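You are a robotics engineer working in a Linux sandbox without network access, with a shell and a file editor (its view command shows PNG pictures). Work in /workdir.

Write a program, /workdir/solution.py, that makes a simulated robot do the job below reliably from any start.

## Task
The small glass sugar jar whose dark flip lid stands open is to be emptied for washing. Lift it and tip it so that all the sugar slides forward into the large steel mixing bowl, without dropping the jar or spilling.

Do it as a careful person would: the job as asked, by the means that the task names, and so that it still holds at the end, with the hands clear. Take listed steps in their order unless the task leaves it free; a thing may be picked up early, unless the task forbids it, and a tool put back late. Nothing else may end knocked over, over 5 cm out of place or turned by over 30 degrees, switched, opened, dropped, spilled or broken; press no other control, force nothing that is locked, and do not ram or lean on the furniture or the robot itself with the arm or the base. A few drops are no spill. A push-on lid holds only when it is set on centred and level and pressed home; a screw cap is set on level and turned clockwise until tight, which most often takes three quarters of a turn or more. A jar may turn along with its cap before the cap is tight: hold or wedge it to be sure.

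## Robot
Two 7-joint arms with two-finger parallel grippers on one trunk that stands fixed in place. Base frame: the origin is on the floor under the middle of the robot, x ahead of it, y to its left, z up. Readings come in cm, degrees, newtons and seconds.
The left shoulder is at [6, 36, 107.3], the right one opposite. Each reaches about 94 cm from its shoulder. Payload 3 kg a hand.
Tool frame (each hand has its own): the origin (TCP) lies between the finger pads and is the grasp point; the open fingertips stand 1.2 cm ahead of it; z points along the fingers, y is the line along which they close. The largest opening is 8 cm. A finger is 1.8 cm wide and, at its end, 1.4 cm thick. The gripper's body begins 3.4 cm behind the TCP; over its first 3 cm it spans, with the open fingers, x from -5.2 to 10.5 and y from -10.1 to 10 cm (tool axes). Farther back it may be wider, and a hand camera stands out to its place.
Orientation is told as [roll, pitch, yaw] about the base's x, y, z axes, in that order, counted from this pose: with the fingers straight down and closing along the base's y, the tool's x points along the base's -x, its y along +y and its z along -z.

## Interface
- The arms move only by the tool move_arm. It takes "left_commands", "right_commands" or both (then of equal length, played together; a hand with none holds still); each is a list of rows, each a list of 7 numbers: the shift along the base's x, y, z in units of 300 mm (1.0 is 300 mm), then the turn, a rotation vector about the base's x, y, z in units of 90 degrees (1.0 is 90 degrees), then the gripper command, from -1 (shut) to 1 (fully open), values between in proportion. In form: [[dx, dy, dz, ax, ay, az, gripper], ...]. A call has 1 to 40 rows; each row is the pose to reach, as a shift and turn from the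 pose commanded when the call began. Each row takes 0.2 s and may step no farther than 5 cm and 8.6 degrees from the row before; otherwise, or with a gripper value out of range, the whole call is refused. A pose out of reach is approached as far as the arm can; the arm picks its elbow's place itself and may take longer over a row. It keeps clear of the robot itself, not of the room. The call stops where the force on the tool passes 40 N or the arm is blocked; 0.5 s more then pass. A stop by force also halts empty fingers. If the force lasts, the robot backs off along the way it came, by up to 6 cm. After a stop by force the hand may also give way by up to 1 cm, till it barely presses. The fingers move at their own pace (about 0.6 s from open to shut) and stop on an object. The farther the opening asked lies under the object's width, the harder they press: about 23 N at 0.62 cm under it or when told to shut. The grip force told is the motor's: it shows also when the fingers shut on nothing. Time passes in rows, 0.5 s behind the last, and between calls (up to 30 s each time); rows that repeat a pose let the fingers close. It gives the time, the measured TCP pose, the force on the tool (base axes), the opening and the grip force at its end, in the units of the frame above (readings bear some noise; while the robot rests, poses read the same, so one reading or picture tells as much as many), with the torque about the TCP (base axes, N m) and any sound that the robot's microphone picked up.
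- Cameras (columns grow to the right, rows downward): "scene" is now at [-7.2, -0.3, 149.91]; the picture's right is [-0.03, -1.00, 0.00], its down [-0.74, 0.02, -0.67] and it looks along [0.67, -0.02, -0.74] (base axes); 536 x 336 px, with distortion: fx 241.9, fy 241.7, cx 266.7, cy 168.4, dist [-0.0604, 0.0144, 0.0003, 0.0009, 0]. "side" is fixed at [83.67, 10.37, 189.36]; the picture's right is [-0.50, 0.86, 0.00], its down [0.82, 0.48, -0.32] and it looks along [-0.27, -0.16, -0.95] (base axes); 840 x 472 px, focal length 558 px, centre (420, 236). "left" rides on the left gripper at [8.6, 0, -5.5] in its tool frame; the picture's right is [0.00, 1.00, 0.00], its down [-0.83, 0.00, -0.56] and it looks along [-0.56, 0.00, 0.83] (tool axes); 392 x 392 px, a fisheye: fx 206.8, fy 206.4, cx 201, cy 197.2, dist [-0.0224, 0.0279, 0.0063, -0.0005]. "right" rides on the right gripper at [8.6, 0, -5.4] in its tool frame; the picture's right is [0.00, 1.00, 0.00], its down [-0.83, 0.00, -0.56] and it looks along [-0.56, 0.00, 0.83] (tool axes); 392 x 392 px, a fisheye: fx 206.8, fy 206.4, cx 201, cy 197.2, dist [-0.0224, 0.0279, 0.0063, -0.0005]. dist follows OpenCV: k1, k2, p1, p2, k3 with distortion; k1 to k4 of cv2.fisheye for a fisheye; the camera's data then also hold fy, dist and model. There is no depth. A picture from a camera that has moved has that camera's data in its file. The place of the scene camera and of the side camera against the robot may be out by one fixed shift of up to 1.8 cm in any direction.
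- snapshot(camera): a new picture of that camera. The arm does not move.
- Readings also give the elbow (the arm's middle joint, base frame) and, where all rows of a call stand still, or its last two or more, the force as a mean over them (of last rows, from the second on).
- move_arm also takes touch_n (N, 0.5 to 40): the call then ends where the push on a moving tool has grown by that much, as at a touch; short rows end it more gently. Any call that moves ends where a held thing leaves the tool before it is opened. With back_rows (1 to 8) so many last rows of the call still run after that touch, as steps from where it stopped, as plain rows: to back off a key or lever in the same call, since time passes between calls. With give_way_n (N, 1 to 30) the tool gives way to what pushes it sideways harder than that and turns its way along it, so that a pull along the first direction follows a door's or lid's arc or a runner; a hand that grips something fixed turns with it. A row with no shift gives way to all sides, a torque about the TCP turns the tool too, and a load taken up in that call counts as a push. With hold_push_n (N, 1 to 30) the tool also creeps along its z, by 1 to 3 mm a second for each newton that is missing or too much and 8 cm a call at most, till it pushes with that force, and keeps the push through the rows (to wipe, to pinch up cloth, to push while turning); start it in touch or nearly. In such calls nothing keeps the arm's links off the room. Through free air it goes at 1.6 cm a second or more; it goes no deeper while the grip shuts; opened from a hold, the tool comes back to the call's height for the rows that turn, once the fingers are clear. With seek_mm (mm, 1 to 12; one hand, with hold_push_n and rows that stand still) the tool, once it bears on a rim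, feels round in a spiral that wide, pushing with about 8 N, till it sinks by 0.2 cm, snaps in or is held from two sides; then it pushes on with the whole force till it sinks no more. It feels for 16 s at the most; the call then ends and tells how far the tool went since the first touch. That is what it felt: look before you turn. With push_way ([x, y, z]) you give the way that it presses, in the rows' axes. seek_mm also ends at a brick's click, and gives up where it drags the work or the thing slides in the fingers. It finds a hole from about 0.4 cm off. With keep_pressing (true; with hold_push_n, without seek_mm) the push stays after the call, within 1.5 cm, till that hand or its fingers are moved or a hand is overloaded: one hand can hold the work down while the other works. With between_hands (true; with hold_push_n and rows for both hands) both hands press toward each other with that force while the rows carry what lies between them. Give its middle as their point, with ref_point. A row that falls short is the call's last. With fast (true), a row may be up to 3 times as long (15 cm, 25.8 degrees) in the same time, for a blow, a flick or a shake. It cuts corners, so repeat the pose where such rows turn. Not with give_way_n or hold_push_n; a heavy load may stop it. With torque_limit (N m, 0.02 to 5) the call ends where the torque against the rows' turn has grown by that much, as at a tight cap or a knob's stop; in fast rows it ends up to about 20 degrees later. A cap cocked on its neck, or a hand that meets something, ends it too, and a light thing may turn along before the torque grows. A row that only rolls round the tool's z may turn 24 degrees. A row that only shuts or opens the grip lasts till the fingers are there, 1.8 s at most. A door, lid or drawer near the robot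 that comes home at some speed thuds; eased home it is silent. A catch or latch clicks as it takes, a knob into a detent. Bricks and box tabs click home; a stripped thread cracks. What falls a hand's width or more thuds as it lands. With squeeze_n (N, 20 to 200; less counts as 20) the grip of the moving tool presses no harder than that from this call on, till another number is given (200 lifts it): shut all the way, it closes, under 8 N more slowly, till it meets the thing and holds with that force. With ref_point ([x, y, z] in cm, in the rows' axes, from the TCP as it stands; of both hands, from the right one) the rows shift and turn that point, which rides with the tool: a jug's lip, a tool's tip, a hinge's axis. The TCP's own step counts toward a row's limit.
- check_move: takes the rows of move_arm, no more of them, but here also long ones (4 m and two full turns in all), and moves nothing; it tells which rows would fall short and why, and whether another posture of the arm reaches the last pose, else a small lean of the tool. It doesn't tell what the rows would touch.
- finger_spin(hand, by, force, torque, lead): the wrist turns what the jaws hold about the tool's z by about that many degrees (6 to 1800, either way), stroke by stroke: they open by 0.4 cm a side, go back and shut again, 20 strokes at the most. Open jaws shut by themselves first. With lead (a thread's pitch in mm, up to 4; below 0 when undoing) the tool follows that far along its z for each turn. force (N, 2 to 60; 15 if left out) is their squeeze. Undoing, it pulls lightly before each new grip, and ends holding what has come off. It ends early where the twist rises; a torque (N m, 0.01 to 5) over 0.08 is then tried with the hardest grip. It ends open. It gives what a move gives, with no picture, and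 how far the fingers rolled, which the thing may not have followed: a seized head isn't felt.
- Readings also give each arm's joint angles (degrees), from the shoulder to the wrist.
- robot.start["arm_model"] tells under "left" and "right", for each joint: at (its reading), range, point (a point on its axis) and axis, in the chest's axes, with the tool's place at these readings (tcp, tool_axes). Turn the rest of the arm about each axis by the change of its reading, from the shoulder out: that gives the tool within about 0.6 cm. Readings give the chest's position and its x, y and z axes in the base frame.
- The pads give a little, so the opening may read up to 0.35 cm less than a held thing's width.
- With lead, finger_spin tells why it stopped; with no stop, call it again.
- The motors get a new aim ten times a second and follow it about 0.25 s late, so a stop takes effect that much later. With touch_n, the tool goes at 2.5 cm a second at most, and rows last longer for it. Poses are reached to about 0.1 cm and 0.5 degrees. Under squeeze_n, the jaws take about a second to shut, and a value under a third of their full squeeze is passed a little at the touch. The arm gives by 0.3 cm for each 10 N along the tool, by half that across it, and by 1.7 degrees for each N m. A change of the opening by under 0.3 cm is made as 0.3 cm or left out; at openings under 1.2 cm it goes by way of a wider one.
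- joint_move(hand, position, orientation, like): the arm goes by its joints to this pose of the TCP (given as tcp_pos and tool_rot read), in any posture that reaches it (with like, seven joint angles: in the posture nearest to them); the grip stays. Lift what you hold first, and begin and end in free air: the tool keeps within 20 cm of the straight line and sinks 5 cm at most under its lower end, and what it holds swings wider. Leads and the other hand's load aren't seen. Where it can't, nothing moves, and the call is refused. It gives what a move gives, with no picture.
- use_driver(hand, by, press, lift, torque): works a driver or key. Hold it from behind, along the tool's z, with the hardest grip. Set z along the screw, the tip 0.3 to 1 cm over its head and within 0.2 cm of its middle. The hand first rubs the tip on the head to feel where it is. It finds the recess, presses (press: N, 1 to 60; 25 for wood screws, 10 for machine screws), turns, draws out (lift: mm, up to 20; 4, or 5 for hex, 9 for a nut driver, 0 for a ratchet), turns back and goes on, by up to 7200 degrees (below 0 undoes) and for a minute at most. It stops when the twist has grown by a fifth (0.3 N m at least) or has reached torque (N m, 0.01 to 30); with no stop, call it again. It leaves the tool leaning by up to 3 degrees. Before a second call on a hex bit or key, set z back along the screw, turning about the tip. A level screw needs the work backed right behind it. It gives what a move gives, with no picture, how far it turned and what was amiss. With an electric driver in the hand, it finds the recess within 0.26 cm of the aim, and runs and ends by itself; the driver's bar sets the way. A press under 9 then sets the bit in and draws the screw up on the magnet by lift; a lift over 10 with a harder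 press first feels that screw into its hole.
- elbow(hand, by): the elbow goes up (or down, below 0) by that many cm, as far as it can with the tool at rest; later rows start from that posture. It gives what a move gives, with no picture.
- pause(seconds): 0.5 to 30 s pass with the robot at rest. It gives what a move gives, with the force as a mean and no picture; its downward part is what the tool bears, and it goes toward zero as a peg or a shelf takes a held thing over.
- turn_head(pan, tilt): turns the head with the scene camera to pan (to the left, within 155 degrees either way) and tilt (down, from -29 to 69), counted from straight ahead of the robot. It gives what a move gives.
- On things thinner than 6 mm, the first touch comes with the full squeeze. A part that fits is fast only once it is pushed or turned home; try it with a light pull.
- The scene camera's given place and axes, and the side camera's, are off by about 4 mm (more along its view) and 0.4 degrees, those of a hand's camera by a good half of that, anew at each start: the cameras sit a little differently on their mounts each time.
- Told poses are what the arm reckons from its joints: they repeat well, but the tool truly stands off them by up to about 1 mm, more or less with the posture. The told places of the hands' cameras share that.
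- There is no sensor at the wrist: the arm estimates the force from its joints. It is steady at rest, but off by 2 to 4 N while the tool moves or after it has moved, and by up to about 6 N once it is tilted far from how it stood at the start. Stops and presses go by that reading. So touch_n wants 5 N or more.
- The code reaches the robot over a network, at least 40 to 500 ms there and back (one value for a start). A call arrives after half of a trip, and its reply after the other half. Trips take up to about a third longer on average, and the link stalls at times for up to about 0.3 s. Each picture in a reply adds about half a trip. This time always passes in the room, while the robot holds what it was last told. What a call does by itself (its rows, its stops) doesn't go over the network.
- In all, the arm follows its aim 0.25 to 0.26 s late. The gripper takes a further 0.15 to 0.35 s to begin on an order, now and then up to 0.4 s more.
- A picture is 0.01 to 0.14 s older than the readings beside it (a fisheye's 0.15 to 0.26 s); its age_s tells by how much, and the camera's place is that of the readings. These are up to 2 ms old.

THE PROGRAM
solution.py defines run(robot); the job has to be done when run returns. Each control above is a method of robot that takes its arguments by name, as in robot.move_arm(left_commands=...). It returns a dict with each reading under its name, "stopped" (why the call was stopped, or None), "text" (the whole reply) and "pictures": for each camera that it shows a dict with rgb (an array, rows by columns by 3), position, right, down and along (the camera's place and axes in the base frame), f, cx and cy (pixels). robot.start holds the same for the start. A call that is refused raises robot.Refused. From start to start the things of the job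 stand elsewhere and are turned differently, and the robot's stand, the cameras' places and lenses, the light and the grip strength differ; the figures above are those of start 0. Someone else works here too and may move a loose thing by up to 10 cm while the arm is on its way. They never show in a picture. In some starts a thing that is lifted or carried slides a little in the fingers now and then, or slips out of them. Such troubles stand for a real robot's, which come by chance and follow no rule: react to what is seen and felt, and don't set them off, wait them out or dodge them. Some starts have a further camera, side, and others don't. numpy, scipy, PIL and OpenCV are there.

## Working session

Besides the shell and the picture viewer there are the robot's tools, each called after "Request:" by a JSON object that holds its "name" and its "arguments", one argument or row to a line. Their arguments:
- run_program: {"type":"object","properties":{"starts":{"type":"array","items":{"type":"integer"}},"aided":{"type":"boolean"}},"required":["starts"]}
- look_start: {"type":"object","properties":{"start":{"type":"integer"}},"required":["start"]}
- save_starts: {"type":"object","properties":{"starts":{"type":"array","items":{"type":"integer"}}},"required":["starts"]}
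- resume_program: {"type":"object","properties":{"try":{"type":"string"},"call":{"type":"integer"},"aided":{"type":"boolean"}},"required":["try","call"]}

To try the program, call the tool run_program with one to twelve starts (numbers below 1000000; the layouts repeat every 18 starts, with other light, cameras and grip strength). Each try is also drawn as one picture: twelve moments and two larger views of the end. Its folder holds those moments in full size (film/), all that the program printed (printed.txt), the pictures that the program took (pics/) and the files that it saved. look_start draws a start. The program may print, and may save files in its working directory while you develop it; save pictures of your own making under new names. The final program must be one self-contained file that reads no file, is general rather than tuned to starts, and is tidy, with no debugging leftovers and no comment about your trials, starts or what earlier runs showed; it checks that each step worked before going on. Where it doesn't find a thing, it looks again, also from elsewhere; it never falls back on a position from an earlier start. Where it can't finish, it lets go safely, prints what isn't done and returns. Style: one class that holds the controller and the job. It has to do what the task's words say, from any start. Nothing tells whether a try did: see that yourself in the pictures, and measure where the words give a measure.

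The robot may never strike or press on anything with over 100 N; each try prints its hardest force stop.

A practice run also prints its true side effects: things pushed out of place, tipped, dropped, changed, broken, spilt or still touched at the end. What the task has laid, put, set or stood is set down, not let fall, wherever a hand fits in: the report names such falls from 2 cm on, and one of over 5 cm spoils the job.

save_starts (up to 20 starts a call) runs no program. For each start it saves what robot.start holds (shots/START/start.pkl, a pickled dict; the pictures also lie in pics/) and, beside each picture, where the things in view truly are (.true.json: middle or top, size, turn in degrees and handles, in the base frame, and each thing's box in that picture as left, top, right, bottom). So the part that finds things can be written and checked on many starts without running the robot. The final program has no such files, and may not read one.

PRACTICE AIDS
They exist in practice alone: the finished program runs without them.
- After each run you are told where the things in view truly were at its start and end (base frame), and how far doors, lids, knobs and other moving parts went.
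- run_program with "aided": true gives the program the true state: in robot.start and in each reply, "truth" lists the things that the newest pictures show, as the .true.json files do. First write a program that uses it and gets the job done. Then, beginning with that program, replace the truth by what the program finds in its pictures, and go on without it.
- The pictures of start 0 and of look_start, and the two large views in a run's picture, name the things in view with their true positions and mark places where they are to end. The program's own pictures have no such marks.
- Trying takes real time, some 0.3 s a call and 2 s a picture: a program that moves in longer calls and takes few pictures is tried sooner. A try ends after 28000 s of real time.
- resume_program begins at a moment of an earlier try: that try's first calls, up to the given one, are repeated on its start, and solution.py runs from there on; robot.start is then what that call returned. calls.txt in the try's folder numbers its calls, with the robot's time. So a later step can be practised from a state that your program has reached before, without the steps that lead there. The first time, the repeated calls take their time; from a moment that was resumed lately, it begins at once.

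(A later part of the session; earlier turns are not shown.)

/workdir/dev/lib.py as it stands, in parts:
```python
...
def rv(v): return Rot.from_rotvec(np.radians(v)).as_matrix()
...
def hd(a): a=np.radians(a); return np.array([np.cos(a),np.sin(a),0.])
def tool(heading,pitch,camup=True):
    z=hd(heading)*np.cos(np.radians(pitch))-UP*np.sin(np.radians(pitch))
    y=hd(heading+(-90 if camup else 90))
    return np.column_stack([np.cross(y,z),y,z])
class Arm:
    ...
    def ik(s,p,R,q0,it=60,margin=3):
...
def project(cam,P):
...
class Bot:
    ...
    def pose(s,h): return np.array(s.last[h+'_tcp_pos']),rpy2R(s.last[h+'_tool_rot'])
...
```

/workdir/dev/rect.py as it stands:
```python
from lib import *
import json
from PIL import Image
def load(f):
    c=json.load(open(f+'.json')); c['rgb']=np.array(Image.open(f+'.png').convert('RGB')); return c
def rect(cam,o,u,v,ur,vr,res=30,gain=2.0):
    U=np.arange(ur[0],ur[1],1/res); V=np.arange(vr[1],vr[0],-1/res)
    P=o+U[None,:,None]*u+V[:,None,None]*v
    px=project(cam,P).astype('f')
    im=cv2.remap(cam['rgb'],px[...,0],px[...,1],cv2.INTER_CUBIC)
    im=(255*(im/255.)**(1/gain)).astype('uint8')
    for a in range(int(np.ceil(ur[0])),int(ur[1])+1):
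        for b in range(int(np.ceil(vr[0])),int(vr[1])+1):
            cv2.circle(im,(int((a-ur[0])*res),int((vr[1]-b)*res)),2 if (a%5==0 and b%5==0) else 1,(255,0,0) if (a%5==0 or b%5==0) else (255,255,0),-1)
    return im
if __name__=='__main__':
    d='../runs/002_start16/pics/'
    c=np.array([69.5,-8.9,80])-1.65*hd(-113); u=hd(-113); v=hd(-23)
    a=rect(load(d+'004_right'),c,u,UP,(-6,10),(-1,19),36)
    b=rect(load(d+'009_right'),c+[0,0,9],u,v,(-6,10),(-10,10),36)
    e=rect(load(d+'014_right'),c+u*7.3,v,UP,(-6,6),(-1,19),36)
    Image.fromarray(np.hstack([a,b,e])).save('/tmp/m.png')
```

View /tmp/m.png

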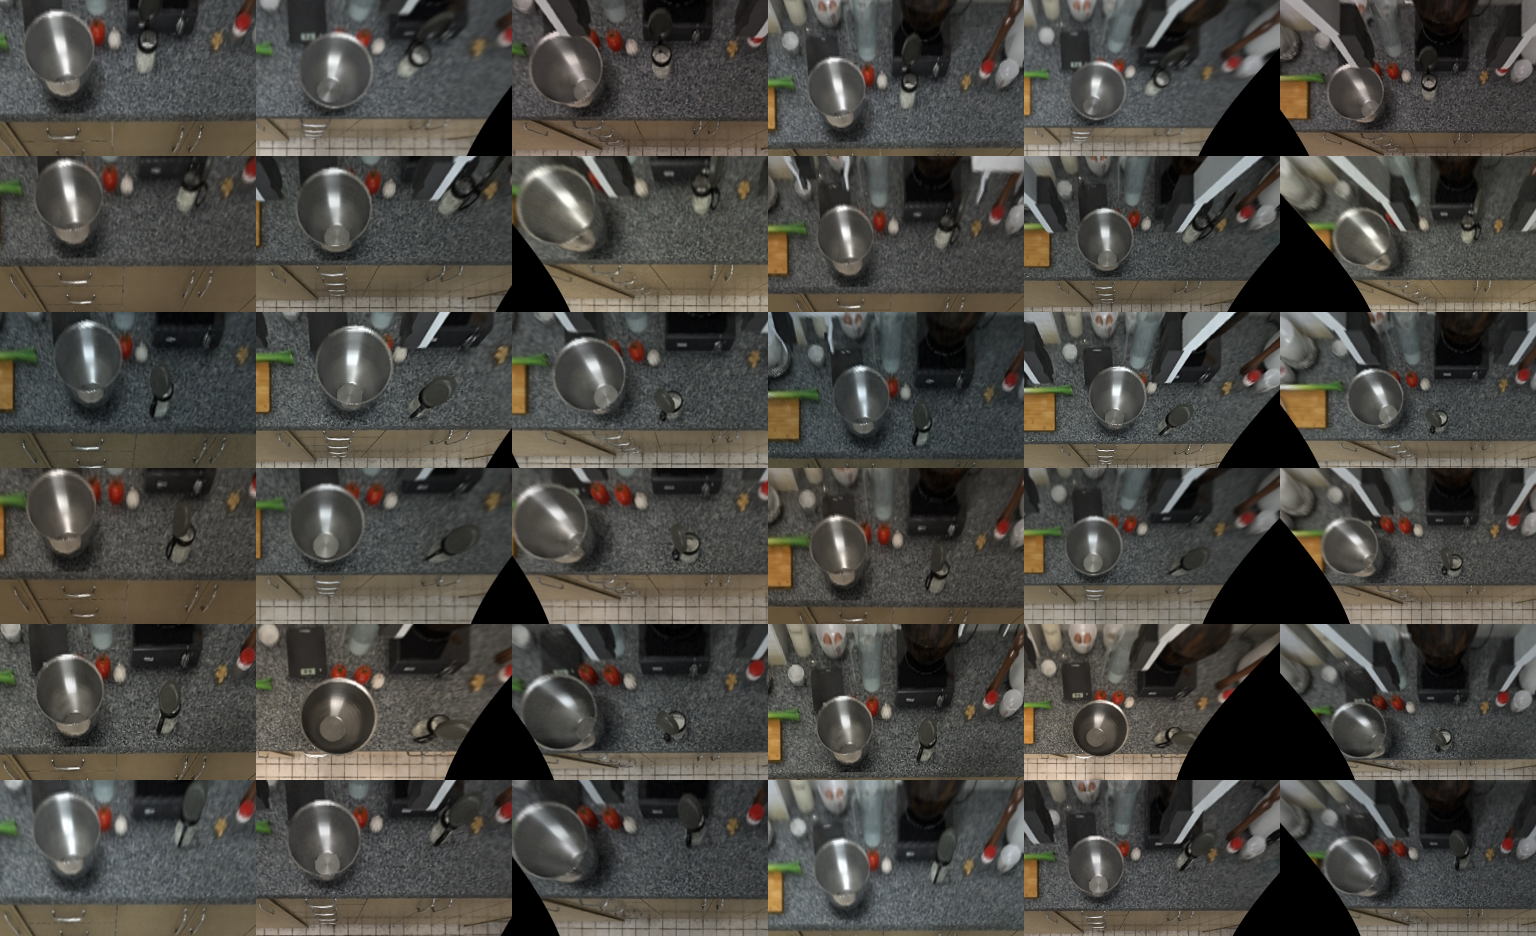

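```bash
cd /workdir/dev; cat > jm.py <<'E'
from lib import *
from rect import load
from PIL import Image
A=np.linspace(0,2*np.pi,28,endpoint=False)
def ring(R,z): return np.c_[R*np.cos(A),R*np.sin(A),np.full(len(A),z)]
DEF=dict(b0=3.4,b1=4.2,b2=4.3,bz=5.5,cR=4.0,c0=7.2,c1=8.9,mR=3.3,mz=8.0,lR=4.0,lr=4.25,lz=13.3,lt=1.5,lt2=2.1,lR2=3.3,hw=0.62)
def parts(p):
    body=np.vstack([ring(p['b0'],0.3),ring(p['b1'],1.8),ring(p['b2'],p['bz'])])
    collar=np.vstack([ring(p['cR'],p['c0']),ring(p['cR'],p['c1'])])
    tl=np.radians(5); n=np.array([np.cos(tl),0,np.sin(tl)]); u=np.array([-np.sin(tl),0,np.cos(tl)])
    def disc(R,t): return np.array([p['lr'],0,p['lz']])+t*n+R*(np.cos(A)[:,None]*u+np.sin(A)[:,None]*np.array([0,1,0]))
    lid=np.vstack([disc(p['lR'],0),disc(p['lR'],p['lt']),disc(p['lR2'],p['lt2'])])
    loop=np.array([(4.2,7.6),(6.2,7.7),(7.2,7.0),(7.55,5.5),(7.35,3.6),(6.5,1.5),(5.7,1.1),(5.0,1.8),(4.9,5.3),(4.2,7.3)])
    off=np.array([(a,b,c) for a in(-.25,.25) for b in (-p['hw'],p['hw']) for c in (-.25,.25)])
    L=np.c_[loop[:,0],0*loop[:,0],loop[:,1]]
    handle=[np.vstack([L[i]+off,L[i+1]+off]) for i in range(len(L)-1)]
    handle.append(np.array([(a,b,c) for a in (4.0,5.5) for b in (-.8,.8) for c in (7.3,9.3)]))
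    return dict(body=body,collar=collar,m1=ring(p['mR'],9.0),m2=ring(p['mR'],p['mz']),lid=lid,handle=handle)
def draw(M,pose,eye,proj,shape,tones=(150,170,25,70,100)):
    Rz=rv([0,0,pose[3]]); c=np.array(pose[:3])
    im=np.full(shape,tones[4],np.uint8)
    H=lambda P: cv2.convexHull(proj(P@Rz.T+c).astype('f'))
    fill=lambda h,t: cv2.fillConvexPoly(im,np.round(h*16).astype(np.int32),int(t),cv2.LINE_8,4)
    behind=((eye-c)@Rz)[0]>4.4
    if not behind:
        for h in M['handle']: fill(H(h),tones[2])
    fill(H(M['body']),tones[0]); fill(H(M['collar']),tones[2])
    a,m=cv2.intersectConvexConvex(H(M['m1']),H(M['m2']))
    if a>0: fill(m,tones[1])
    if behind:
        for h in M['handle']: fill(H(h),tones[2])
    fill(H(M['lid']),tones[3])
    return im
if __name__=='__main__':
    M=parts(DEF); out=[]
    items=[('../runs/002_start16/pics/%03d_right'%i,[69.5,-8.9],-113) for i in (2,4,7,9,12,14)]+[('../runs/003_start1/pics/%03d_right'%i,[82.7,-21.6],-133) for i in (5,)]
    import glob
    items+=[(f[:-4],[85.9,-16.3],6) for f in sorted(glob.glob('../runs/004_start0/pics/*right.png'))[2:3]]
    for f,c,yaw in items:
        cam=load(f); c=np.r_[c,80]-1.65*hd(yaw); k=3
        im=draw(M,[*c,yaw],np.array(cam['position']),lambda P:(project(cam,P)+.5)*k-.5,(392*k,392*k))
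        big=cv2.resize(cam['rgb'],None,fx=k,fy=k,interpolation=cv2.INTER_CUBIC); big=(255*(big/255.)**.6).astype('uint8')
        e=cv2.morphologyEx(im,cv2.MORPH_GRADIENT,np.ones((2,2),np.uint8))>0; big[e]=(255,0,0)
        ys,xs=np.nonzero(e); cy,cx=(ys.min()+ys.max())//2,(xs.min()+xs.max())//2; r=max(np.ptp(ys),np.ptp(xs))//2+20
        out.append(np.array(Image.fromarray(big).crop((cx-r,cy-r,cx+r,cy+r)).resize((430,430),Image.LANCZOS)))
    Image.fromarray(np.vstack([np.hstack(out[:4]),np.hstack(out[4:])])).save('/tmp/m.png')
E
python3 jm.py
```

```text
(no output)
```

View /tmp/m.png

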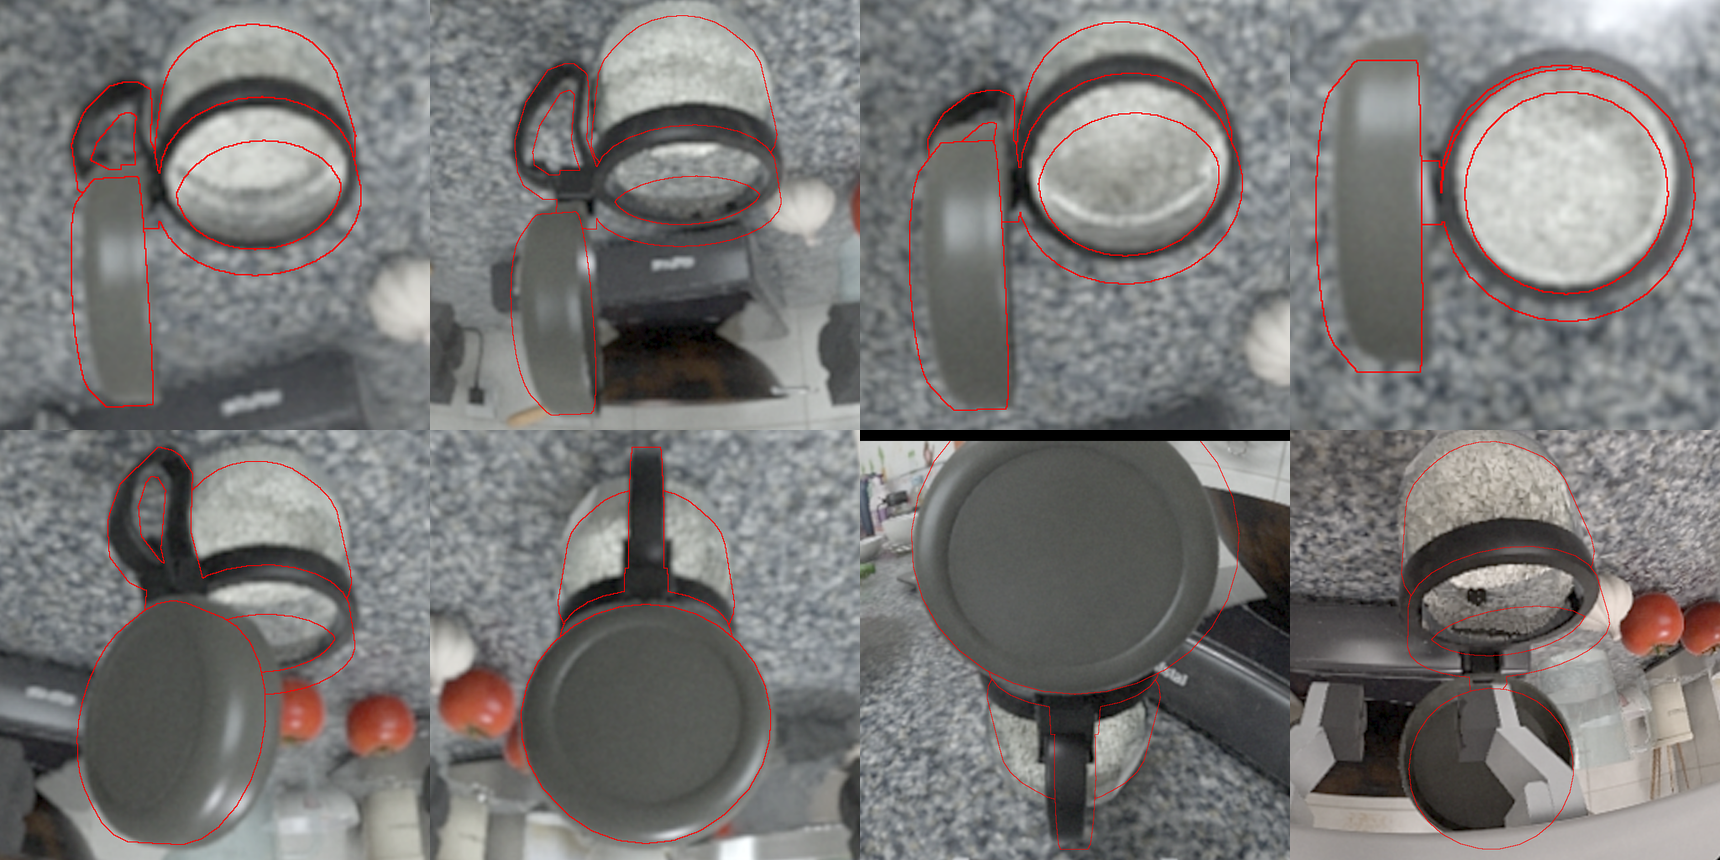

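```bash
cd /workdir/dev; cat > shape.py <<'E'
from jm import *
import glob
def field(g,sig,eps):
    g=cv2.GaussianBlur(g,(0,0),sig)
    gx=cv2.Sobel(g,cv2.CV_32F,1,0,scale=sig/8); gy=cv2.Sobel(g,cv2.CV_32F,0,1,scale=sig/8)
    n=np.sqrt(gx*gx+gy*gy+eps*eps); return np.dstack([gx/n,gy/n])
def prep(cam,pose):
    d=np.linalg.norm(np.array(pose[:3])+[0,0,9]-cam['position']); s=cam['f']/d
    k=12/s; c=project(cam,np.array(pose[:3])+[0,0,8.5]+1.5*hd(pose[3])); r=14*12
    Mx=np.array([[k,0,r-k*c[0]],[0,k,r-k*c[1]]])
    g=np.log(cv2.warpAffine(cam['rgb'].astype('f').mean(2),Mx,(2*r,2*r),flags=cv2.INTER_CUBIC,borderMode=cv2.BORDER_REPLICATE).clip(0)+12)
    return dict(F=field(g,1.5,0.06),proj=lambda P:(project(cam,P)-c)*k+r,eye=np.array(cam['position']),shape=g.shape)
def score(M,pose,v):
    t=np.log(draw(M,pose,v['eye'],v['proj'],v['shape'],(130,140,22,55,85)).astype('f')+12)
    t=cv2.GaussianBlur(t,(0,0),1.2); gx=cv2.Sobel(t,cv2.CV_32F,1,0); gy=cv2.Sobel(t,cv2.CV_32F,0,1)
    return float((gx*v['F'][...,0]+gy*v['F'][...,1]).sum()/np.hypot(gx,gy).sum())
if __name__=='__main__':
    G=lambda r,i: sorted(glob.glob(f'../runs/{r}/pics/*right.png'))[i][:-4]
    groups=[([G('002_start16',i) for i in range(1,8)],[69.5,-8.9],-113),([G('003_start1',1)],[82.7,-21.6],-133),([G('004_start0',i) for i in (1,2)],[85.9,-16.3],6),([G('004_start3',i) for i in (1,2)],[73,-5.6],-21),([G('004_start3',9)],[68.5,-20.9],148),([G('004_start0',9)],[68.5,-20.9],146)]
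    V=[]
    for fs,c,yaw in groups:
        pose=[*(np.r_[c,80]-1.65*hd(yaw)),yaw]
        for f in fs: V.append((pose,prep(load(f),pose)))
    p=dict(DEF,c0=6.2,c1=7.9,mt=8.0,mz=7.3,lr=4.1)
    def tot(p):
        M=parts(p); M['m1']=ring(p['mR'],p['mt']); return np.mean([score(M,po,v) for po,v in V])
    best=tot(p); print(best)
    for st in (.2,.1,.1,.05):
        for k in p:
            for sg in (1,-1):
                while True:
                    q=dict(p); q[k]+=sg*st; s=tot(q)
                    if s>best+1e-4: best,p=s,q
                    else: break
        print(round(best,3),{k:round(v,2) for k,v in p.items()})
E
time python3 shape.py
```

```text
0.42613369120018824
0.645 {'b0': 4.0, 'b1': 4.2, 'b2': 3.5, 'bz': 5.5, 'cR': 4.2, 'c0': 6.2, 'c1': 7.3, 'mR': 3.7, 'mz': 6.5, 'lR': 4.2, 'lr': 3.9, 'lz': 13.1, 'lt': 1.5, 'lt2': 2.1, 'lR2': 3.3, 'hw': 0.62, 'mt': 7.8}
0.651 {'b0': 4.1, 'b1': 4.2, 'b2': 3.5, 'bz': 5.5, 'cR': 4.2, 'c0': 6.3, 'c1': 7.3, 'mR': 3.7, 'mz': 6.4, 'lR': 4.2, 'lr': 3.8, 'lz': 13.0, 'lt': 1.5, 'lt2': 2.2, 'lR2': 3.3, 'hw': 0.72, 'mt': 7.8}
0.651 {'b0': 4.1, 'b1': 4.2, 'b2': 3.5, 'bz': 5.5, 'cR': 4.2, 'c0': 6.3, 'c1': 7.3, 'mR': 3.7, 'mz': 6.4, 'lR': 4.2, 'lr': 3.8, 'lz': 13.0, 'lt': 1.5, 'lt2': 2.2, 'lR2': 3.3, 'hw': 0.72, 'mt': 7.8}
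0.653 {'b0': 4.1, 'b1': 4.2, 'b2': 3.5, 'bz': 5.5, 'cR': 4.2, 'c0': 6.3, 'c1': 7.3, 'mR': 3.7, 'mz': 6.45, 'lR': 4.2, 'lr': 3.75, 'lz': 13.0, 'lt': 1.5, 'lt2': 2.2, 'lR2': 3.35, 'hw': 0.72, 'mt': 7.85}
real	0m4.430s
user	0m4.535s
sys	0m0.070s
```

```bash
cd /workdir/dev; cat > p0_head.py <<'E'
"""Empties the glass sugar jar into the steel mixing bowl.

Lengths are in cm and angles in degrees, in the base frame. A pose is a pair
(position, axes). The jar's place is (x, y, z, yaw): the middle of its foot and
the way its handle points. The bowl's place is the middle of its rim.
"""
import cv2
import numpy as np
from scipy.spatial.transform import Rotation

UP = np.array([0.0, 0.0, 1.0])
TOOL_DOWN = np.diag([-1.0, 1.0, -1.0])
CAMERA_IN_TOOL = np.array([8.6, 0.0, -5.4])
CAMERA_LEAN = 34.0

COUNTER_GUESS = 80.0
SEARCH_AREA = (52.0, 104.0, -58.0, 58.0)
BOWL_RADIUS, BOWL_HEIGHT = 12.8, 12.4
COLLAR_RADIUS, MOUTH_RADIUS, MOUTH_HEIGHT = 4.2, 3.65, 7.85

GLASS, FULL, DARK, LID, COUNTER = 80, 135, 22, 55, 85


class SugarJob:
    """The controller of the robot and the job that it does."""

    class Trouble(Exception):
        """The job can't go on."""

E
cat > p1_geo.py <<'E'
    # ---------------------------------------------------------------- geometry

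    @staticmethod
    def way(angle):
        """The level unit vector at this compass angle."""
        return np.array([np.cos(np.radians(angle)), np.sin(np.radians(angle)), 0.0])

    @staticmethod
    def bearing(vector):
        return float(np.degrees(np.arctan2(vector[1], vector[0])))

    @staticmethod
    def wrap(angle):
        return (angle + 180.0) % 360.0 - 180.0

    @staticmethod
    def turn(vector):
        """The rotation matrix of a rotation vector in degrees."""
        return cv2.Rodrigues(np.radians(np.asarray(vector, float)))[0]

    @staticmethod
    def twist(to, start):
        """The rotation vector, in degrees, between two sets of axes."""
        return Rotation.from_matrix(to @ start.T).as_rotvec(degrees=True)

    @staticmethod
    def ring(radius, height, count=28):
        angles = np.linspace(0, 2 * np.pi, count, endpoint=False)
        return np.c_[radius * np.cos(angles), radius * np.sin(angles), np.full(count, height)]

    @staticmethod
    def box(xs, ys, zs):
        return np.array([(x, y, z) for x in xs for y in ys for z in zs], float)

    def axes(self, heading, pitch, camera_up=False):
        """Tool axes with the fingers pointing to heading, pitch below the level."""
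        z = self.way(heading) * np.cos(np.radians(pitch)) - UP * np.sin(np.radians(pitch))
        y = self.way(heading + (-90 if camera_up else 90))
        return np.column_stack([np.cross(y, z), y, z])

    def jar_pose(self, place):
        return np.array(place[:3], float), self.turn(UP * place[3])

    def jar_shape(self):
        """The jar as convex point sets, with x toward the handle and z up."""
        lean = self.turn([0, 85, 0])
        lid = np.vstack([self.ring(4.2, 0), self.ring(4.2, 1.5), self.ring(3.35, 2.2)])
        loop = [(4.2, 7.4), (6.2, 7.6), (7.2, 7.0), (7.55, 5.5), (7.35, 3.6), (6.5, 1.5),
                (5.7, 1.1), (5.0, 1.8), (4.9, 5.3), (4.2, 7.0)]
        knots = [self.box((r - 0.25, r + 0.25), (-0.68, 0.68), (z - 0.25, z + 0.25)) for r, z in loop]
        handle = [np.vstack(pair) for pair in zip(knots, knots[1:])]
        return {
            "body": np.vstack([self.ring(4.0, 0.3), self.ring(4.2, 2.2), self.ring(3.6, 5.5)]),
            "collar": np.vstack([self.ring(COLLAR_RADIUS, 6.3), self.ring(COLLAR_RADIUS, 7.35),
                                 self.ring(3.85, MOUTH_HEIGHT)]),
            "mouth": [self.ring(MOUTH_RADIUS, MOUTH_HEIGHT), self.ring(MOUTH_RADIUS, 6.5)],
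            "handle": handle + [self.box((4.0, 5.5), (-0.85, 0.85), (7.1, 9.1))],
            "lid": lid @ lean.T + (3.78, 0, 13.0),
        }

E
cat > p2_vis.py <<'E'
    # ------------------------------------------------------------------ vision

    @staticmethod
    def project(camera, points):
        """Pixels of points in a camera's picture."""
        ray = np.asarray(points, float) - camera["position"]
        x, y, z = (ray @ np.asarray(camera[k]) for k in ("right", "down", "along"))
        k = camera.get("dist")
        if camera.get("model") == "fisheye":
            r = np.hypot(x, y) + 1e-9
            angle = np.arctan2(r, z)
            scale = angle * np.polyval([*k[::-1], 1], angle ** 2) / r
            u, v = x * scale, y * scale
        else:
            u, v = (np.clip(c / np.maximum(z, 1e-3), -2, 2) for c in (x, y))
            if k is not None:
                r2 = u * u + v * v
                scale = np.polyval([k[4], k[1], k[0], 1], r2)
                u, v = (u * scale + 2 * k[2] * u * v + k[3] * (r2 + 2 * u * u),
                        v * scale + 2 * k[3] * u * v + k[2] * (r2 + 2 * v * v))
        return np.stack([camera["cx"] + camera["f"] * u,
                         camera["cy"] + camera.get("fy", camera["f"]) * v], -1)

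    @staticmethod
    def fill(canvas, pixels, tone):
        hull = cv2.convexHull(np.clip(pixels, -2000, 4000).astype(np.float32))
        cv2.fillConvexPoly(canvas, np.round(hull * 16).astype(np.int32), tone, cv2.LINE_8, 4)

    def prepare(self, picture, opening=None):
        """Adds the log brightness and a mask of what the own hand doesn't hide."""
        camera = dict(picture)
        camera["position"] = np.asarray(picture["position"], float)
        camera["grey"] = np.log(picture["rgb"].astype(np.float32).mean(2) + 12)
        clear = np.ones(camera["grey"].shape, np.uint8)
        if opening is not None:
            rows, columns = np.indices(clear.shape)
            clear[np.hypot(columns - camera["cx"], rows - camera["cy"]) > 1.04 * camera["f"]] = 0
            sin, cos = np.sin(np.radians(CAMERA_LEAN)), np.cos(np.radians(CAMERA_LEAN))
            own = dict(camera, position=CAMERA_IN_TOOL, right=(0, 1, 0),
                       down=(-cos, 0, -sin), along=(-sin, 0, cos))
            for y in range(-12, 12):
                self.fill(clear, self.project(own, self.box((-9, 2.8), (y, y + 1), (-3.4, -6))), 0)
            for side in (-1, 1):
                tip, knuckle, root = (
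                    self.box((-1.1, 1.1), side * (opening / 2 + np.array(span)), (z,))
                    for span, z in (((-0.15, 1.5), 1.35), ((-0.15, 1.7), -1.2), ((0.6, 3.2), -3.4)))
                self.fill(clear, self.project(own, np.vstack([tip, knuckle])), 0)
                self.fill(clear, self.project(own, np.vstack([knuckle, root])), 0)
        camera["clear"] = clear
        return camera

    def sample(self, camera, layer, points):
        """Values of one layer of a picture at a 2-D array of points."""
        pixels = self.project(camera, points).astype(np.float32)
        border = cv2.BORDER_CONSTANT if layer == "clear" else cv2.BORDER_REPLICATE
        return cv2.remap(camera[layer], pixels[..., 0], pixels[..., 1], cv2.INTER_LINEAR,
                         borderMode=border)

    @staticmethod
    def grid(area, height, cell):
        """Points of a level plane; rows run along x and columns along y."""
        xs, ys = np.arange(area[0], area[1], cell), np.arange(area[2], area[3], cell)
        return np.stack(np.broadcast_arrays(xs[:, None], ys[None, :], float(height)), -1)

    @staticmethod
    def slopes(grey, blur, floor=None):
        """The brightness gradient; with a floor, strong edges all count as one."""
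        grey = cv2.GaussianBlur(grey, (0, 0), blur)
        slope = np.dstack([cv2.Sobel(grey, cv2.CV_32F, 1, 0, scale=blur / 8),
                           cv2.Sobel(grey, cv2.CV_32F, 0, 1, scale=blur / 8)])
        if floor:
            slope /= np.sqrt((slope * slope).sum(2, keepdims=True) + floor ** 2)
        return slope

    def draw_jar(self, pose, eye, to_pixels, size, content):
        """A flat-shaded picture of the jar as seen from eye."""
        position, axes = pose
        canvas = np.full(size, COUNTER, np.uint8)
        pixels = to_pixels(self.jar_points @ axes.T + position).astype(np.float32)
        body, collar, top, neck, lid, *handle = np.split(pixels, self.jar_splits)
        layers = [(body, content), (collar, DARK)]
        area, opening = cv2.intersectConvexConvex(cv2.convexHull(top), cv2.convexHull(neck))
        if area > 0:
            layers.append((opening, content))
        bars = [(bar, DARK) for bar in handle]
        from_behind = ((eye - position) @ axes)[0] > COLLAR_RADIUS
        for outline, tone in (layers + bars if from_behind else bars + layers) + [(lid, LID)]:
            self.fill(canvas, outline, tone)
        return canvas

    def jar_edges(self, pose, eye, to_pixels, size, blur):
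        canvas = self.draw_jar(pose, eye, to_pixels, size, GLASS if self.emptied else FULL)
        return self.slopes(np.log(canvas.astype(np.float32) + 12), blur)

    def jar_scores(self, camera, area, cell=0.35, yaws=20):
        """How well the jar's edges match, for each yaw and each place in the area."""
        height, margin = self.counter + 7, 90
        eye = camera["position"]
        plane = self.grid(np.array(area) + np.array([-1, 1, -1, 1]) * margin * cell, height, cell)
        field = self.slopes(self.sample(camera, "grey", plane), 1.0, 0.06)
        field *= cv2.erode(self.sample(camera, "clear", plane), np.ones((5, 5)))[..., None]
        scores = np.zeros((yaws, plane.shape[0] - 2 * margin, plane.shape[1] - 2 * margin), np.float32)
        tile = int(np.linalg.norm(plane.mean((0, 1)) - eye) / 5 / cell)

        def on_plane(points):
            drop = np.maximum(eye[2] - points[:, 2:], 2.0)
            hits = eye[:2] + (points[:, :2] - eye[:2]) * (eye[2] - height) / drop
            return (hits - plane[0, 0, :2])[:, ::-1] / cell

        for row in range(0, scores.shape[1], tile):
            for column in range(0, scores.shape[2], tile):
                block = scores[:, row:row + tile, column:column + tile]
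                half = np.array(block.shape[:0:-1]) // 2
                middle = np.array([column, row]) + half + margin
                for k in range(yaws):
                    pose = self.jar_pose((*plane[middle[1], middle[0], :2], self.counter, 360 * k / yaws))
                    outline = on_plane(self.jar_points @ pose[1].T + pose[0])
                    low = np.maximum(outline.min(0).astype(int) - 4, middle - margin)
                    high = np.minimum(outline.max(0).astype(int) + 5, middle + margin)
                    edges = self.jar_edges(pose, eye, lambda p: on_plane(p) - low, (high - low)[::-1], 0.9)
                    first, last = low - half, high - half + block.shape[:0:-1] - 1
                    window = field[first[1]:last[1], first[0]:last[0]]
                    block[k] = cv2.matchTemplate(window, edges, cv2.TM_CCORR)
                    block[k] /= np.linalg.norm(edges, axis=2).sum() + 1e-6
        return scores, plane[margin:-margin, margin:-margin]

    def jar_candidates(self, cameras, area, count=3):
        """The likeliest places of the jar in the area, best first."""
        results = [self.jar_scores(camera, area) for camera in cameras]
        slack = np.ones((7, 7) if len(cameras) > 1 else (1, 1))
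        total = sum(np.array([cv2.dilate(s, slack) + 0.2 * s for s in scores]) for scores, _ in results)
        plane, found = results[0][1], []
        if self.bowl is not None:
            total[:, np.linalg.norm(plane[..., :2] - self.bowl[:2], axis=2) < BOWL_RADIUS] = -1
        yaws = np.arange(len(total)) * 360 / len(total)
        for _ in range(count):
            k, row, column = np.unravel_index(total.argmax(), total.shape)
            found.append(np.array([*plane[row, column, :2], self.counter, self.wrap(yaws[k])]))
            near = np.linalg.norm(plane - plane[row, column], axis=2) < 3
            total[(abs(self.wrap(yaws - yaws[k])) < 40)[:, None, None] & near] = -1
        return found

    def jar_matcher(self, camera, pose, size=200):
        """A function that scores poses of the jar near this one against a picture."""
        outline = self.project(camera, self.jar_points @ pose[1].T + pose[0])
        outline = np.clip(outline, 0, camera["grey"].shape[::-1])
        zoom = size / (1.35 * max(np.ptp(outline, axis=0).max(), 20))
        shift = size / 2 - zoom * (outline.min(0) + outline.max(0)) / 2
        warp = np.c_[np.eye(2) * zoom, shift]
        grey = cv2.warpAffine(camera["grey"], warp, (size, size), flags=cv2.INTER_CUBIC,
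                              borderMode=cv2.BORDER_REPLICATE)
        clear = cv2.erode(cv2.warpAffine(camera["clear"], warp, (size, size)), np.ones((5, 5)))
        fields = {blur: self.slopes(grey, blur, 0.06) * clear[..., None] for blur in (1.3, 3.0)}
        weight = 0.25 + 0.75 * clear

        def score(trial, blur):
            edges = self.jar_edges(trial, camera["position"],
                                   lambda p: self.project(camera, p) * zoom + shift, (size, size), blur)
            strength = cv2.magnitude(edges[..., 0].copy(), edges[..., 1].copy())
            return float(np.vdot(edges, fields[blur]) / (np.vdot(strength, weight) + 1e-6))
        return score

    @staticmethod
    def climb(score, start, steps, sizes):
        """Pattern search for a local peak; steps are the directions to try."""
        best = np.array(start, float)
        top = score(best)
        for size in sizes:
            for _ in range(12):
                before = top
                for step in steps:
                    for sign in (size, -size):
                        trial = best + sign * np.asarray(step)
                        value = score(trial)
                        if value > top:
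                            best, top = trial, value
                            break
                if top - before < 1e-4:
                    break
        return best, top

    def fit_jar(self, cameras, place, free_height=False):
        """The standing jar's place that matches the pictures best, and its score."""
        matchers = [self.jar_matcher(camera, self.jar_pose(place)) for camera in cameras]
        steps = [(1, 0, 0, 0), (0, 1, 0, 0), (0, 0, 0, 10), (*self.way(place[3] - 90) * 0.8, 10)]
        if free_height:
            sight = place[:3] + 8 * UP - cameras[0]["position"]
            steps += [(0, 0, 1, 0), (*sight / np.linalg.norm(sight), 0)]
        for blur, sizes in ((3.0, (0.8, 0.4)), (1.3, (0.2, 0.1))):
            place, top = self.climb(lambda p: np.mean([m(self.jar_pose(p), blur) for m in matchers]),
                                    place, steps, sizes)
        place[3] = self.wrap(place[3])
        return place, top

    def rim_score(self, camera, middle):
        """How well a thin bright circle of the bowl's size shows round this middle."""
        width = max(0.9, 2.2 * np.linalg.norm(middle - camera["position"]) / camera["f"])
        circles = middle + np.array([self.ring(BOWL_RADIUS + d * width, 0, 120) for d in (-1, 0, 1)])
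        inner, rim, outer = self.sample(camera, "grey", circles)
        seen = self.sample(camera, "clear", circles).min(0)
        ridge = np.tanh((rim - outer) / 0.3) + 0.6 * np.tanh((rim - inner) / 0.3)
        return float((ridge * seen).sum() / max(seen.sum(), 80) / 1.6)

    def fit_bowl(self, cameras, area, free_height=False, cell=0.4):
        """The middle of the bowl's rim within the area, and its score."""
        reach = int((BOWL_RADIUS + 2) / cell)
        plane = self.grid(np.array(area) + np.array([-1, 1, -1, 1]) * reach * cell,
                          self.counter + BOWL_HEIGHT, cell)
        rows, columns = np.mgrid[-reach:reach + 1, -reach:reach + 1] * cell
        radius = np.hypot(rows, columns) + 1e-6
        bands = (np.exp(-2 * (radius - BOWL_RADIUS - 0.5) ** 2)
                 - 0.5 * np.exp(-2 * (radius - BOWL_RADIUS + 0.8) ** 2))
        kernel = (np.dstack([columns, rows]) * (-bands / radius)[..., None]).astype(np.float32)
        total = 0
        for camera in cameras:
            field = self.slopes(self.sample(camera, "grey", plane), 1.0, 0.06)
            field *= self.sample(camera, "clear", plane)[..., None]
            votes = cv2.matchTemplate(field, kernel, cv2.TM_CCORR)
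            total = total + cv2.dilate(votes, np.ones((3, 3))) + 0.2 * votes
        row, column = np.unravel_index(total.argmax(), total.shape)
        return self.climb(lambda middle: np.mean([self.rim_score(c, middle) for c in cameras]),
                          plane[row + reach, column + reach], np.eye(3)[:3 if free_height else 2],
                          (0.8, 0.4, 0.15))

E
cat > t_far.py <<'E'
import pickle,json,sys,time,glob
src=''.join(open(f).read() for f in ('p0_head.py','p1_geo.py','p2_vis.py'))
exec(src)
def mk():
    J=SugarJob(); J.counter=80.; J.emptied=False; J.bowl=None
    s=J.jar_shape(); parts=[s['body'],s['collar'],*s['mouth'],s['lid'],*s['handle']]
    J.jar_points=np.vstack(parts); J.jar_splits=np.cumsum([len(p) for p in parts])[:-1]
    return J
if __name__=='__main__':
  np.set_printoptions(precision=1,suppress=True,linewidth=170)
  for s in eval(sys.argv[1]):
    J=mk(); d=pickle.load(open(f'../shots/{s}/start.pkl','rb'))
    th={}
    for f in glob.glob(f'../shots/{s}/pics/*.true.json'):
        for t in json.load(open(f))['things']: th[t['name']]=t
    t=th['glass sugar jar']; T=np.r_[np.array(t['centre'])-1.65*J.way(t['yaw'])-4.5*UP,t['yaw']]; B=np.array(th['steel mixing bowl']['centre'])+[0,0,6.2]
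    cams=[J.prepare(d['pictures'][c],None if c=='scene' else 8.) for c in ('right','left','scene')]
    t0=time.time(); b,sc=J.fit_bowl(cams,SEARCH_AREA,True); J.bowl=b
    ind=[J.fit_bowl([c],SEARCH_AREA) for c in cams]
    cs=J.jar_candidates(cams,SEARCH_AREA); t1=time.time()
    out=[]
    for c in cs:
        r=[J.fit_jar([cam],c) for cam in cams]; e=r[0][0]-T; e[3]=J.wrap(e[3]); out.append(f"{e[[0,1,3]]} "+'/'.join('%.2f'%x[1] for x in r))
    print(s,'bowl',b-B,'%.2f'%sc,' '.join('%.1f:%.2f'%(np.linalg.norm(x[0]-B),x[1]) for x in ind),'| jar',' ; '.join(out),'%.0fs'%(t1-t0))
E
time python3 t_far.py "range(18)"
```

```text
0 bowl [-0.3 -0.2 -0.7] 0.42 1.2:0.53 0.5:0.58 2.5:0.53 | jar [-0.6 -0.5 24. ] 0.66/0.64/0.57 ; [ -0.4  -0.6 -40. ] 0.68/0.62/0.59 ; [ -0.6  -0.5 -99. ] 0.55/0.48/0.46 4s
1 bowl [ 0.1 -0.1 -0.6] 0.43 0.8:0.58 0.1:0.65 1.1:0.52 | jar [ 0.3 -0.5 -1. ] 0.64/0.63/0.60 ; [  0.5  -0.4 136. ] 0.34/0.61/0.53 ; [  0.1  -0.5 162. ] 0.34/0.61/0.49 5s
2 bowl [ 0.5 -0.1 -0.5] 0.33 0.8:0.51 0.5:0.77 2.4:0.55 | jar [ 0.3 -0.4  0. ] 0.77/0.81/0.76 ; [  0.5  -0.4 -63. ] 0.66/0.66/0.64 ; [ 0.5 -0.3 37. ] 0.69/0.62/0.55 5s
3 bowl [ 0.1 -0.2 -0.6] 0.40 0.8:0.55 0.1:0.75 1.2:0.61 | jar [-0.1 -0.3  1. ] 0.82/0.78/0.76 ; [ 0.1 -0.3 39. ] 0.71/0.57/0.67 ; [ -0.   -0.3 -27. ] 0.69/0.70/0.58 5s
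4 bowl [-0.1 -0.3 -0.3] 0.41 0.6:0.52 0.6:0.65 1.5:0.53 | jar [ 0.6 -0.5 -1. ] 0.66/0.58/0.64 ; [  0.7  -0.5 125. ] 0.63/0.64/0.57 ; [ 0.7 -0.5 65. ] 0.57/0.62/0.57 5s
5 bowl [ 0.3 -0.2  0. ] 0.34 1.5:0.46 0.2:0.66 0.8:0.61 | jar [-0.4 -0.1  3. ] 0.72/0.74/0.64 ; [ -0.4  -0.2 -72. ] 0.57/0.61/0.52 ; [-0.3 -0.  59. ] 0.65/0.52/0.63 5s
6 bowl [-0.1 -0.3  0. ] 0.39 0.6:0.50 0.2:0.67 1.3:0.52 | jar [ 0.2  0.  -1. ] 0.70/0.79/0.74 ; [ 0.3  0.  71. ] 0.56/0.69/0.70 ; [  0.3   0.  161. ] 0.51/0.55/0.69 5s
7 bowl [ 0.5  0.2 -0.2] 0.50 0.5:0.57 0.5:0.75 0.6:0.58 | jar [ 0.1 -0.   1. ] 0.74/0.74/0.76 ; [   0.2   -0.2 -169. ] 0.44/0.34/0.42 ; [  0.1  -0.1 -78. ] 0.45/0.27/0.36 5s
8 bowl [ 0.2  0.2 -0.4] 0.52 0.3:0.79 0.3:0.69 1.5:0.53 | jar [ 0.6 -0.1 -1. ] 0.83/0.77/0.74 ; [ 0.5 -0.1  1. ] 0.82/0.65/0.56 ; [ 0.7 -0.2 44. ] 0.70/0.57/0.70 4s
9 bowl [ 0.3 -0.6 -0.4] 0.40 0.9:0.47 0.6:0.74 2.1:0.40 | jar [ 0.2 -0.4 -1. ] 0.70/0.79/0.73 ; [ 0.2 -0.5 67. ] 0.58/0.69/0.67 ; [  0.2  -0.5 122. ] 0.54/0.70/0.71 4s
10 bowl [-0.2 -0.6  0. ] 0.56 0.4:0.54 0.5:0.72 0.9:0.58 | jar [0.6 0.  2. ] 0.74/0.71/0.77 ; [   0.6   -0.1 -163. ] 0.54/0.39/0.49 ; [  0.6  -0.  -65. ] 0.59/0.33/0.43 5s
11 bowl [-0.2 -0.2 -0.4] 0.40 0.8:0.61 0.4:0.65 2.5:0.43 | jar [-0.1 -0.1  1. ] 0.67/0.76/0.73 ; [-0.2 -0.1 74. ] 0.46/0.69/0.64 ; [  -0.1   -0.1 -160. ] 0.45/0.54/0.62 5s
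12 bowl [-0.3  0.1 -0.3] 0.47 0.7:0.51 0.4:0.80 0.8:0.50 | jar [ 0.1 -0.4  0. ] 0.58/0.72/0.68 ; [-0.  -0.4 -1. ] 0.58/0.72/0.68 ; [  1.3   0.  128. ] 0.18/0.43/0.40 4s
13 bowl [-0.1  0.  -0.8] 0.39 1.3:0.42 0.4:0.60 1.3:0.67 | jar [ 0. -0. -1.] 0.71/0.25/0.75 ; [-0.  0.  0.] 0.71/0.77/0.75 ; [  0.   0. 157.] 0.41/0.42/0.29 4s
14 bowl [-0.1  0.  -0.4] 0.48 0.5:0.65 0.4:0.67 2.3:0.64 | jar [0.3 0.2 0. ] 0.79/0.77/0.75 ; [  0.3   0.1 -55. ] 0.69/0.67/0.61 ; [ 0.3  0.2 60. ] 0.67/0.60/0.55 4s
15 bowl [ 0.   0.  -0.4] 0.44 0.3:0.60 0.2:0.56 1.7:0.38 | jar [ 0.3 -0.6 -1. ] 0.58/0.70/0.67 ; [ 0.4 -0.6  0. ] 0.58/0.29/0.67 ; [  0.1  -0.5 162. ] 0.34/0.36/0.37 3s
16 bowl [ 0.1 -0.2  0. ] 0.41 1.0:0.44 0.2:0.77 0.6:0.66 | jar [-0.4  0.2  0. ] 0.76/0.79/0.74 ; [-0.4  0.3 65. ] 0.55/0.69/0.66 ; [ -0.2   0.2 105. ] 0.51/0.65/0.68 4s
17 bowl [-0.3 -0.   0. ] 0.45 0.3:0.74 0.5:0.63 2.2:0.53 | jar [ 0.3  0.  -3. ] 0.69/0.68/0.32 ; [  0.4   0.1 156. ] 0.31/0.65/0.42 ; [  0.2   0.2 108. ] 0.28/0.62/0.39 3s
real	1m26.147s
user	1m33.096s
sys	0m1.037s
```

```bash
cd /workdir; ls dev runs; wc -l dev/p*.py; grep -h -A3 "far as\|short" runs/002_start16/printed.txt | head -5 | cut -c1-300
```

```text
dev:
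e1.py
e2.py
e3.py
jm.py
k1.py
lib.py
map1.py
mont.py
p0_head.py
p1_geo.py
p2_vis.py
rect.py
shape.py
t_far.py

runs:
002_start16
003_start1
004_start0
004_start3
   29 dev/p0_head.py
   60 dev/p1_geo.py
  224 dev/p2_vis.py
  313 total
[] as far as the arm can: row 5 (row 5: the arm is stretched; short by 1.2 cm and 4.0 degrees)
right joints allow a turn about the tool's z of: [70.0, -260.0]
chest position: [-0.01, 0.02, 107.32]
chest axes: [[1.0, 0.0, 0.0001], [0.0, 1.0, -0.0001], [-0.0001, 0.0001, 1.0]]
```

```bash
cd /workdir/dev; cat > k2.py <<'E'
from lib import *
st=pickle.load(open('../shots/0/start.pkl','rb')); A=Arm(st,'right')
np.set_printoptions(precision=0,suppress=True,linewidth=170)
G=np.array([6.7,0,5.6]); RG=tool(180,15)
def path(B,side,phi,d0,d1,short,top=140):
    a=np.degrees(np.arctan2(B[1]+36,B[0]-6)); out=[]
    for th in np.linspace(0,top,15):
        h=a+side*(90+d0+(d1-d0)*th/top)
        J=rv(hd(h+90)*th)@rv(UP*(h-side*phi+180))
        lip=3.65*hd(180+side*phi)+[0,0,7.85]
        L=np.array([*B,np.interp(th,[0,50,90,140],[102.3,99,96,97])])-short*hd(a)-1.5*hd(h)
        c=L-J@lip; out.append((c+J@G,J@RG))
    return out
for B in [(68.9,12),(77,18),(80.7,18.7),(86,24)]:
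  for side in (1,):
    for phi,d0,d1,sh in [(0,-30,30,3),(15,-15,35,3),(25,-10,35,3),(35,0,0,3),(35,0,30,3),(35,0,50,3),(50,10,40,5),(70,15,30,6)]:
        q=[20,36,-5,92,90*side,70,50*side]; Q=[];ok=True
        for p,R in path(B,side,phi,d0,d1,sh):
            q,n=A.ik(p,R,q,100,0); Q.append(q); ok&=n<.1
        Q=np.array(Q); print(B,side,phi,d0,d1,ok,'min',Q.min(0),'max',Q.max(0),'end',Q[-1])
E
python3 k2.py
```

```text
(68.9, 12) 1 0 -30 30 True min [ 19.  34. -56.  48. -41.  45.  52.] max [ 94.  49.  -5.  95.  85.  87. 103.] end [ 94.  43. -56.  94. -41.  45. 103.]
(68.9, 12) 1 15 -15 35 True min [ 19.  30. -75.  74. -45.   9.  53.] max [105.  48.  -5. 111.  85.  77. 112.] end [105.  48. -75. 111. -45.   9. 112.]
(68.9, 12) 1 25 -10 35 True min [ 20.  26. -80.  85. -24. -12.  52.] max [107.  58.  -5. 119.  89.  72.  99.] end [107.  58. -80. 119. -22. -12.  99.]
(68.9, 12) 1 35 0 0 True min [ 20.  21. -77.  94. -20.  17.  52.] max [109.  63.  -5. 109.  89.  72. 117.] end [109.  63. -77. 105. -19.  26. 117.]
(68.9, 12) 1 35 0 30 True min [ 20.  24. -71.  91.   6. -21.  50.] max [104.  56.  -5. 122.  89.  72.  71.] end [104.  56. -71. 122.  11. -21.  71.]
(68.9, 12) 1 35 0 50 False min [ 20.  22. -32.  85.  -0. -30.  10.] max [ 67.  35.  10. 122.  89.  72.  53.] end [ 67.  27. -32. 122.  -0. -30.  37.]
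(68.9, 12) 1 50 10 40 False min [  21.   20.  -87.   99.   70.    3. -105.] max [115.  81.  -1. 122. 164.  67.  50.] end [115.  81. -87. 122. 164.  42. -57.]
(68.9, 12) 1 70 15 30 False min [ -34.   14.  -59.  112.  107.   25. -168.] max [ 90.  39.  70. 125. 164.  53.  43.] end [ -34.   39.   70.  125.  164.   43. -168.]
(77, 18) 1 0 -30 30 False min [  5.  53. -59.  29. -14.  51.  64.] max [79. 69. 43. 66. 84. 86. 94.] end [ 79.  66. -59.  61. -14.  51.  85.]
(77, 18) 1 15 -15 35 False min [ 11.  56. -13.   6. -52.  71.  67.] max [49. 77. 39. 60. 84. 84. 88.] end [ 49.  77.   3.   6. -52.  74.  73.]
(77, 18) 1 25 -10 35 True min [ 21.  51. -67.  36.  16.  -2.  58.] max [90. 64. -5. 95. 87. 73. 73.] end [ 90.  64. -67.  95.  16.  -2.  64.]
(77, 18) 1 35 0 0 True min [ 21.  42. -76.  63.   0.  30.  65.] max [ 91.  75.  -5.  80.  87.  70. 103.] end [ 91.  75. -76.  76.   0.  35. 103.]
(77, 18) 1 35 0 30 True min [ 21.  46. -62.  56.  26. -11.  52.] max [88. 63. -5. 96. 87. 70. 66.] end [ 88.  63. -62.  96.  27. -11.  55.]
(77, 18) 1 35 0 50 True min [ 21.  39. -32.  38.  19. -32. -13.] max [60. 62. 11. 97. 87. 72. 68.] end [ 33.  41.  11.  97.  19. -32.   2.]
(77, 18) 1 50 10 40 True min [  23.   36.  -69.   71.   66.   -3. -100.] max [ 93.  59.   2.  96. 164.  65.  61.] end [ 93.  59. -69.  96. 164.  28. -83.]
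(77, 18) 1 70 15 30 False min [ -14.   29.  -27.   89.  101.   20. -166.] max [ 58.  46.  56. 101. 163.  49.  53.] end [ -14.   46.   56.  101.  163.   35. -166.]
(80.7, 18.7) 1 0 -30 30 False min [ -1.  54. -61.  25. -28.  60.  71.] max [67. 78. 55. 49. 84. 77. 95.] end [ 62.  78. -61.  27.  -4.  65.  80.]
(80.7, 18.7) 1 15 -15 35 False min [ -1.  51. -27.   8. -57.  56.  72.] max [47. 80. 56. 51. 83. 77. 91.] end [ 46.  80.   3.   8. -57.  65.  76.]
(80.7, 18.7) 1 25 -10 35 False min [  7.  46. -49.  26. -57.  10.  71.] max [ 71.  72.  47.  79.  86.  72. 117.] end [ 71.  51. -49.  79. -57.  10. 117.]
(80.7, 18.7) 1 35 0 0 True min [ 21.  52. -77.  45.   6.  37.  71.] max [ 82.  80.  -5.  66.  86.  71. 101.] end [ 82.  80. -77.  61.   6.  41. 101.]
(80.7, 18.7) 1 35 0 30 False min [ 15.  65. -10.   7. -84.  50.  74.] max [43. 81. 62. 45. 86. 71. 82.] end [ 43.  81.   4.   7. -55.  51.  80.]
(80.7, 18.7) 1 35 0 50 False min [  4.  64.  -5.  13. -90.  17.  48.] max [34. 83. 87. 45. 86. 72. 86.] end [ 34.  83.   8.  13. -33.  17.  48.]
(80.7, 18.7) 1 50 10 40 True min [ 22.  42. -57.  57.  65.  -2. -94.] max [ 80.  55.  -5.  85. 164.  65.  67.] end [ 80.  54. -57.  85. 164.  22. -92.]
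(80.7, 18.7) 1 70 15 30 False min [ -10.   35.  -28.   79.   98.   18. -166.] max [ 57.  51.  54.  91. 161.  48.  58.] end [ -10.   51.   54.   91.  161.   31. -166.]
(86, 24) 1 0 -30 30 False min [ -3.  55. -66.  46. -28.  42.  76.] max [70. 86. 76. 46. -0. 55. 97.] end [ 70.  76. -66.  46.  -0.  42.  79.]
(86, 24) 1 15 -15 35 False min [ -2.  60. -58.  27. -34.  35.  72.] max [62. 86. 76. 48. -0. 50. 92.] end [ 57.  80. -58.  27.  -0.  39.  77.]
(86, 24) 1 25 -10 35 False min [ -2.  58. -40.   6. -66.  32.  71.] max [51. 86. 75. 52.  0. 45. 93.] end [ 41.  85.   9.   6. -66.  39.  80.]
(86, 24) 1 35 0 0 False min [ -4.  72. -65.  17.  -3.  37.  93.] max [ 57.  85.  76.  51.   1.  59. 103.] end [ 57.  85. -65.  17.  -3.  59. 103.]
(86, 24) 1 35 0 30 False min [ -4.  57. -26.  17. -90.  32.  72.] max [43. 85. 76. 51. -0. 38. 94.] end [ 35.  80.  25.  17. -90.  33.  94.]
(86, 24) 1 35 0 50 False min [ -4.  58. -18.  34.  -8. -12.  46.] max [44. 85. 76. 59. -0. 39. 93.] end [ 44.  62. -18.  59.  -8. -12.  47.]
(86, 24) 1 50 10 40 False min [ -3.  64.  22.   6. -90.  -1.  52.] max [30. 95. 85. 53. 13. 43. 91.] end [ 30.  95.  49.   6. -80.  -1.  60.]
(86, 24) 1 70 15 30 True min [  26.   50.  -23.   49.   88.    9. -139.] max [ 51.  62.  14.  68. 164.  46.  73.] end [  26.   50.   14.   68.  164.   26. -139.]
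```

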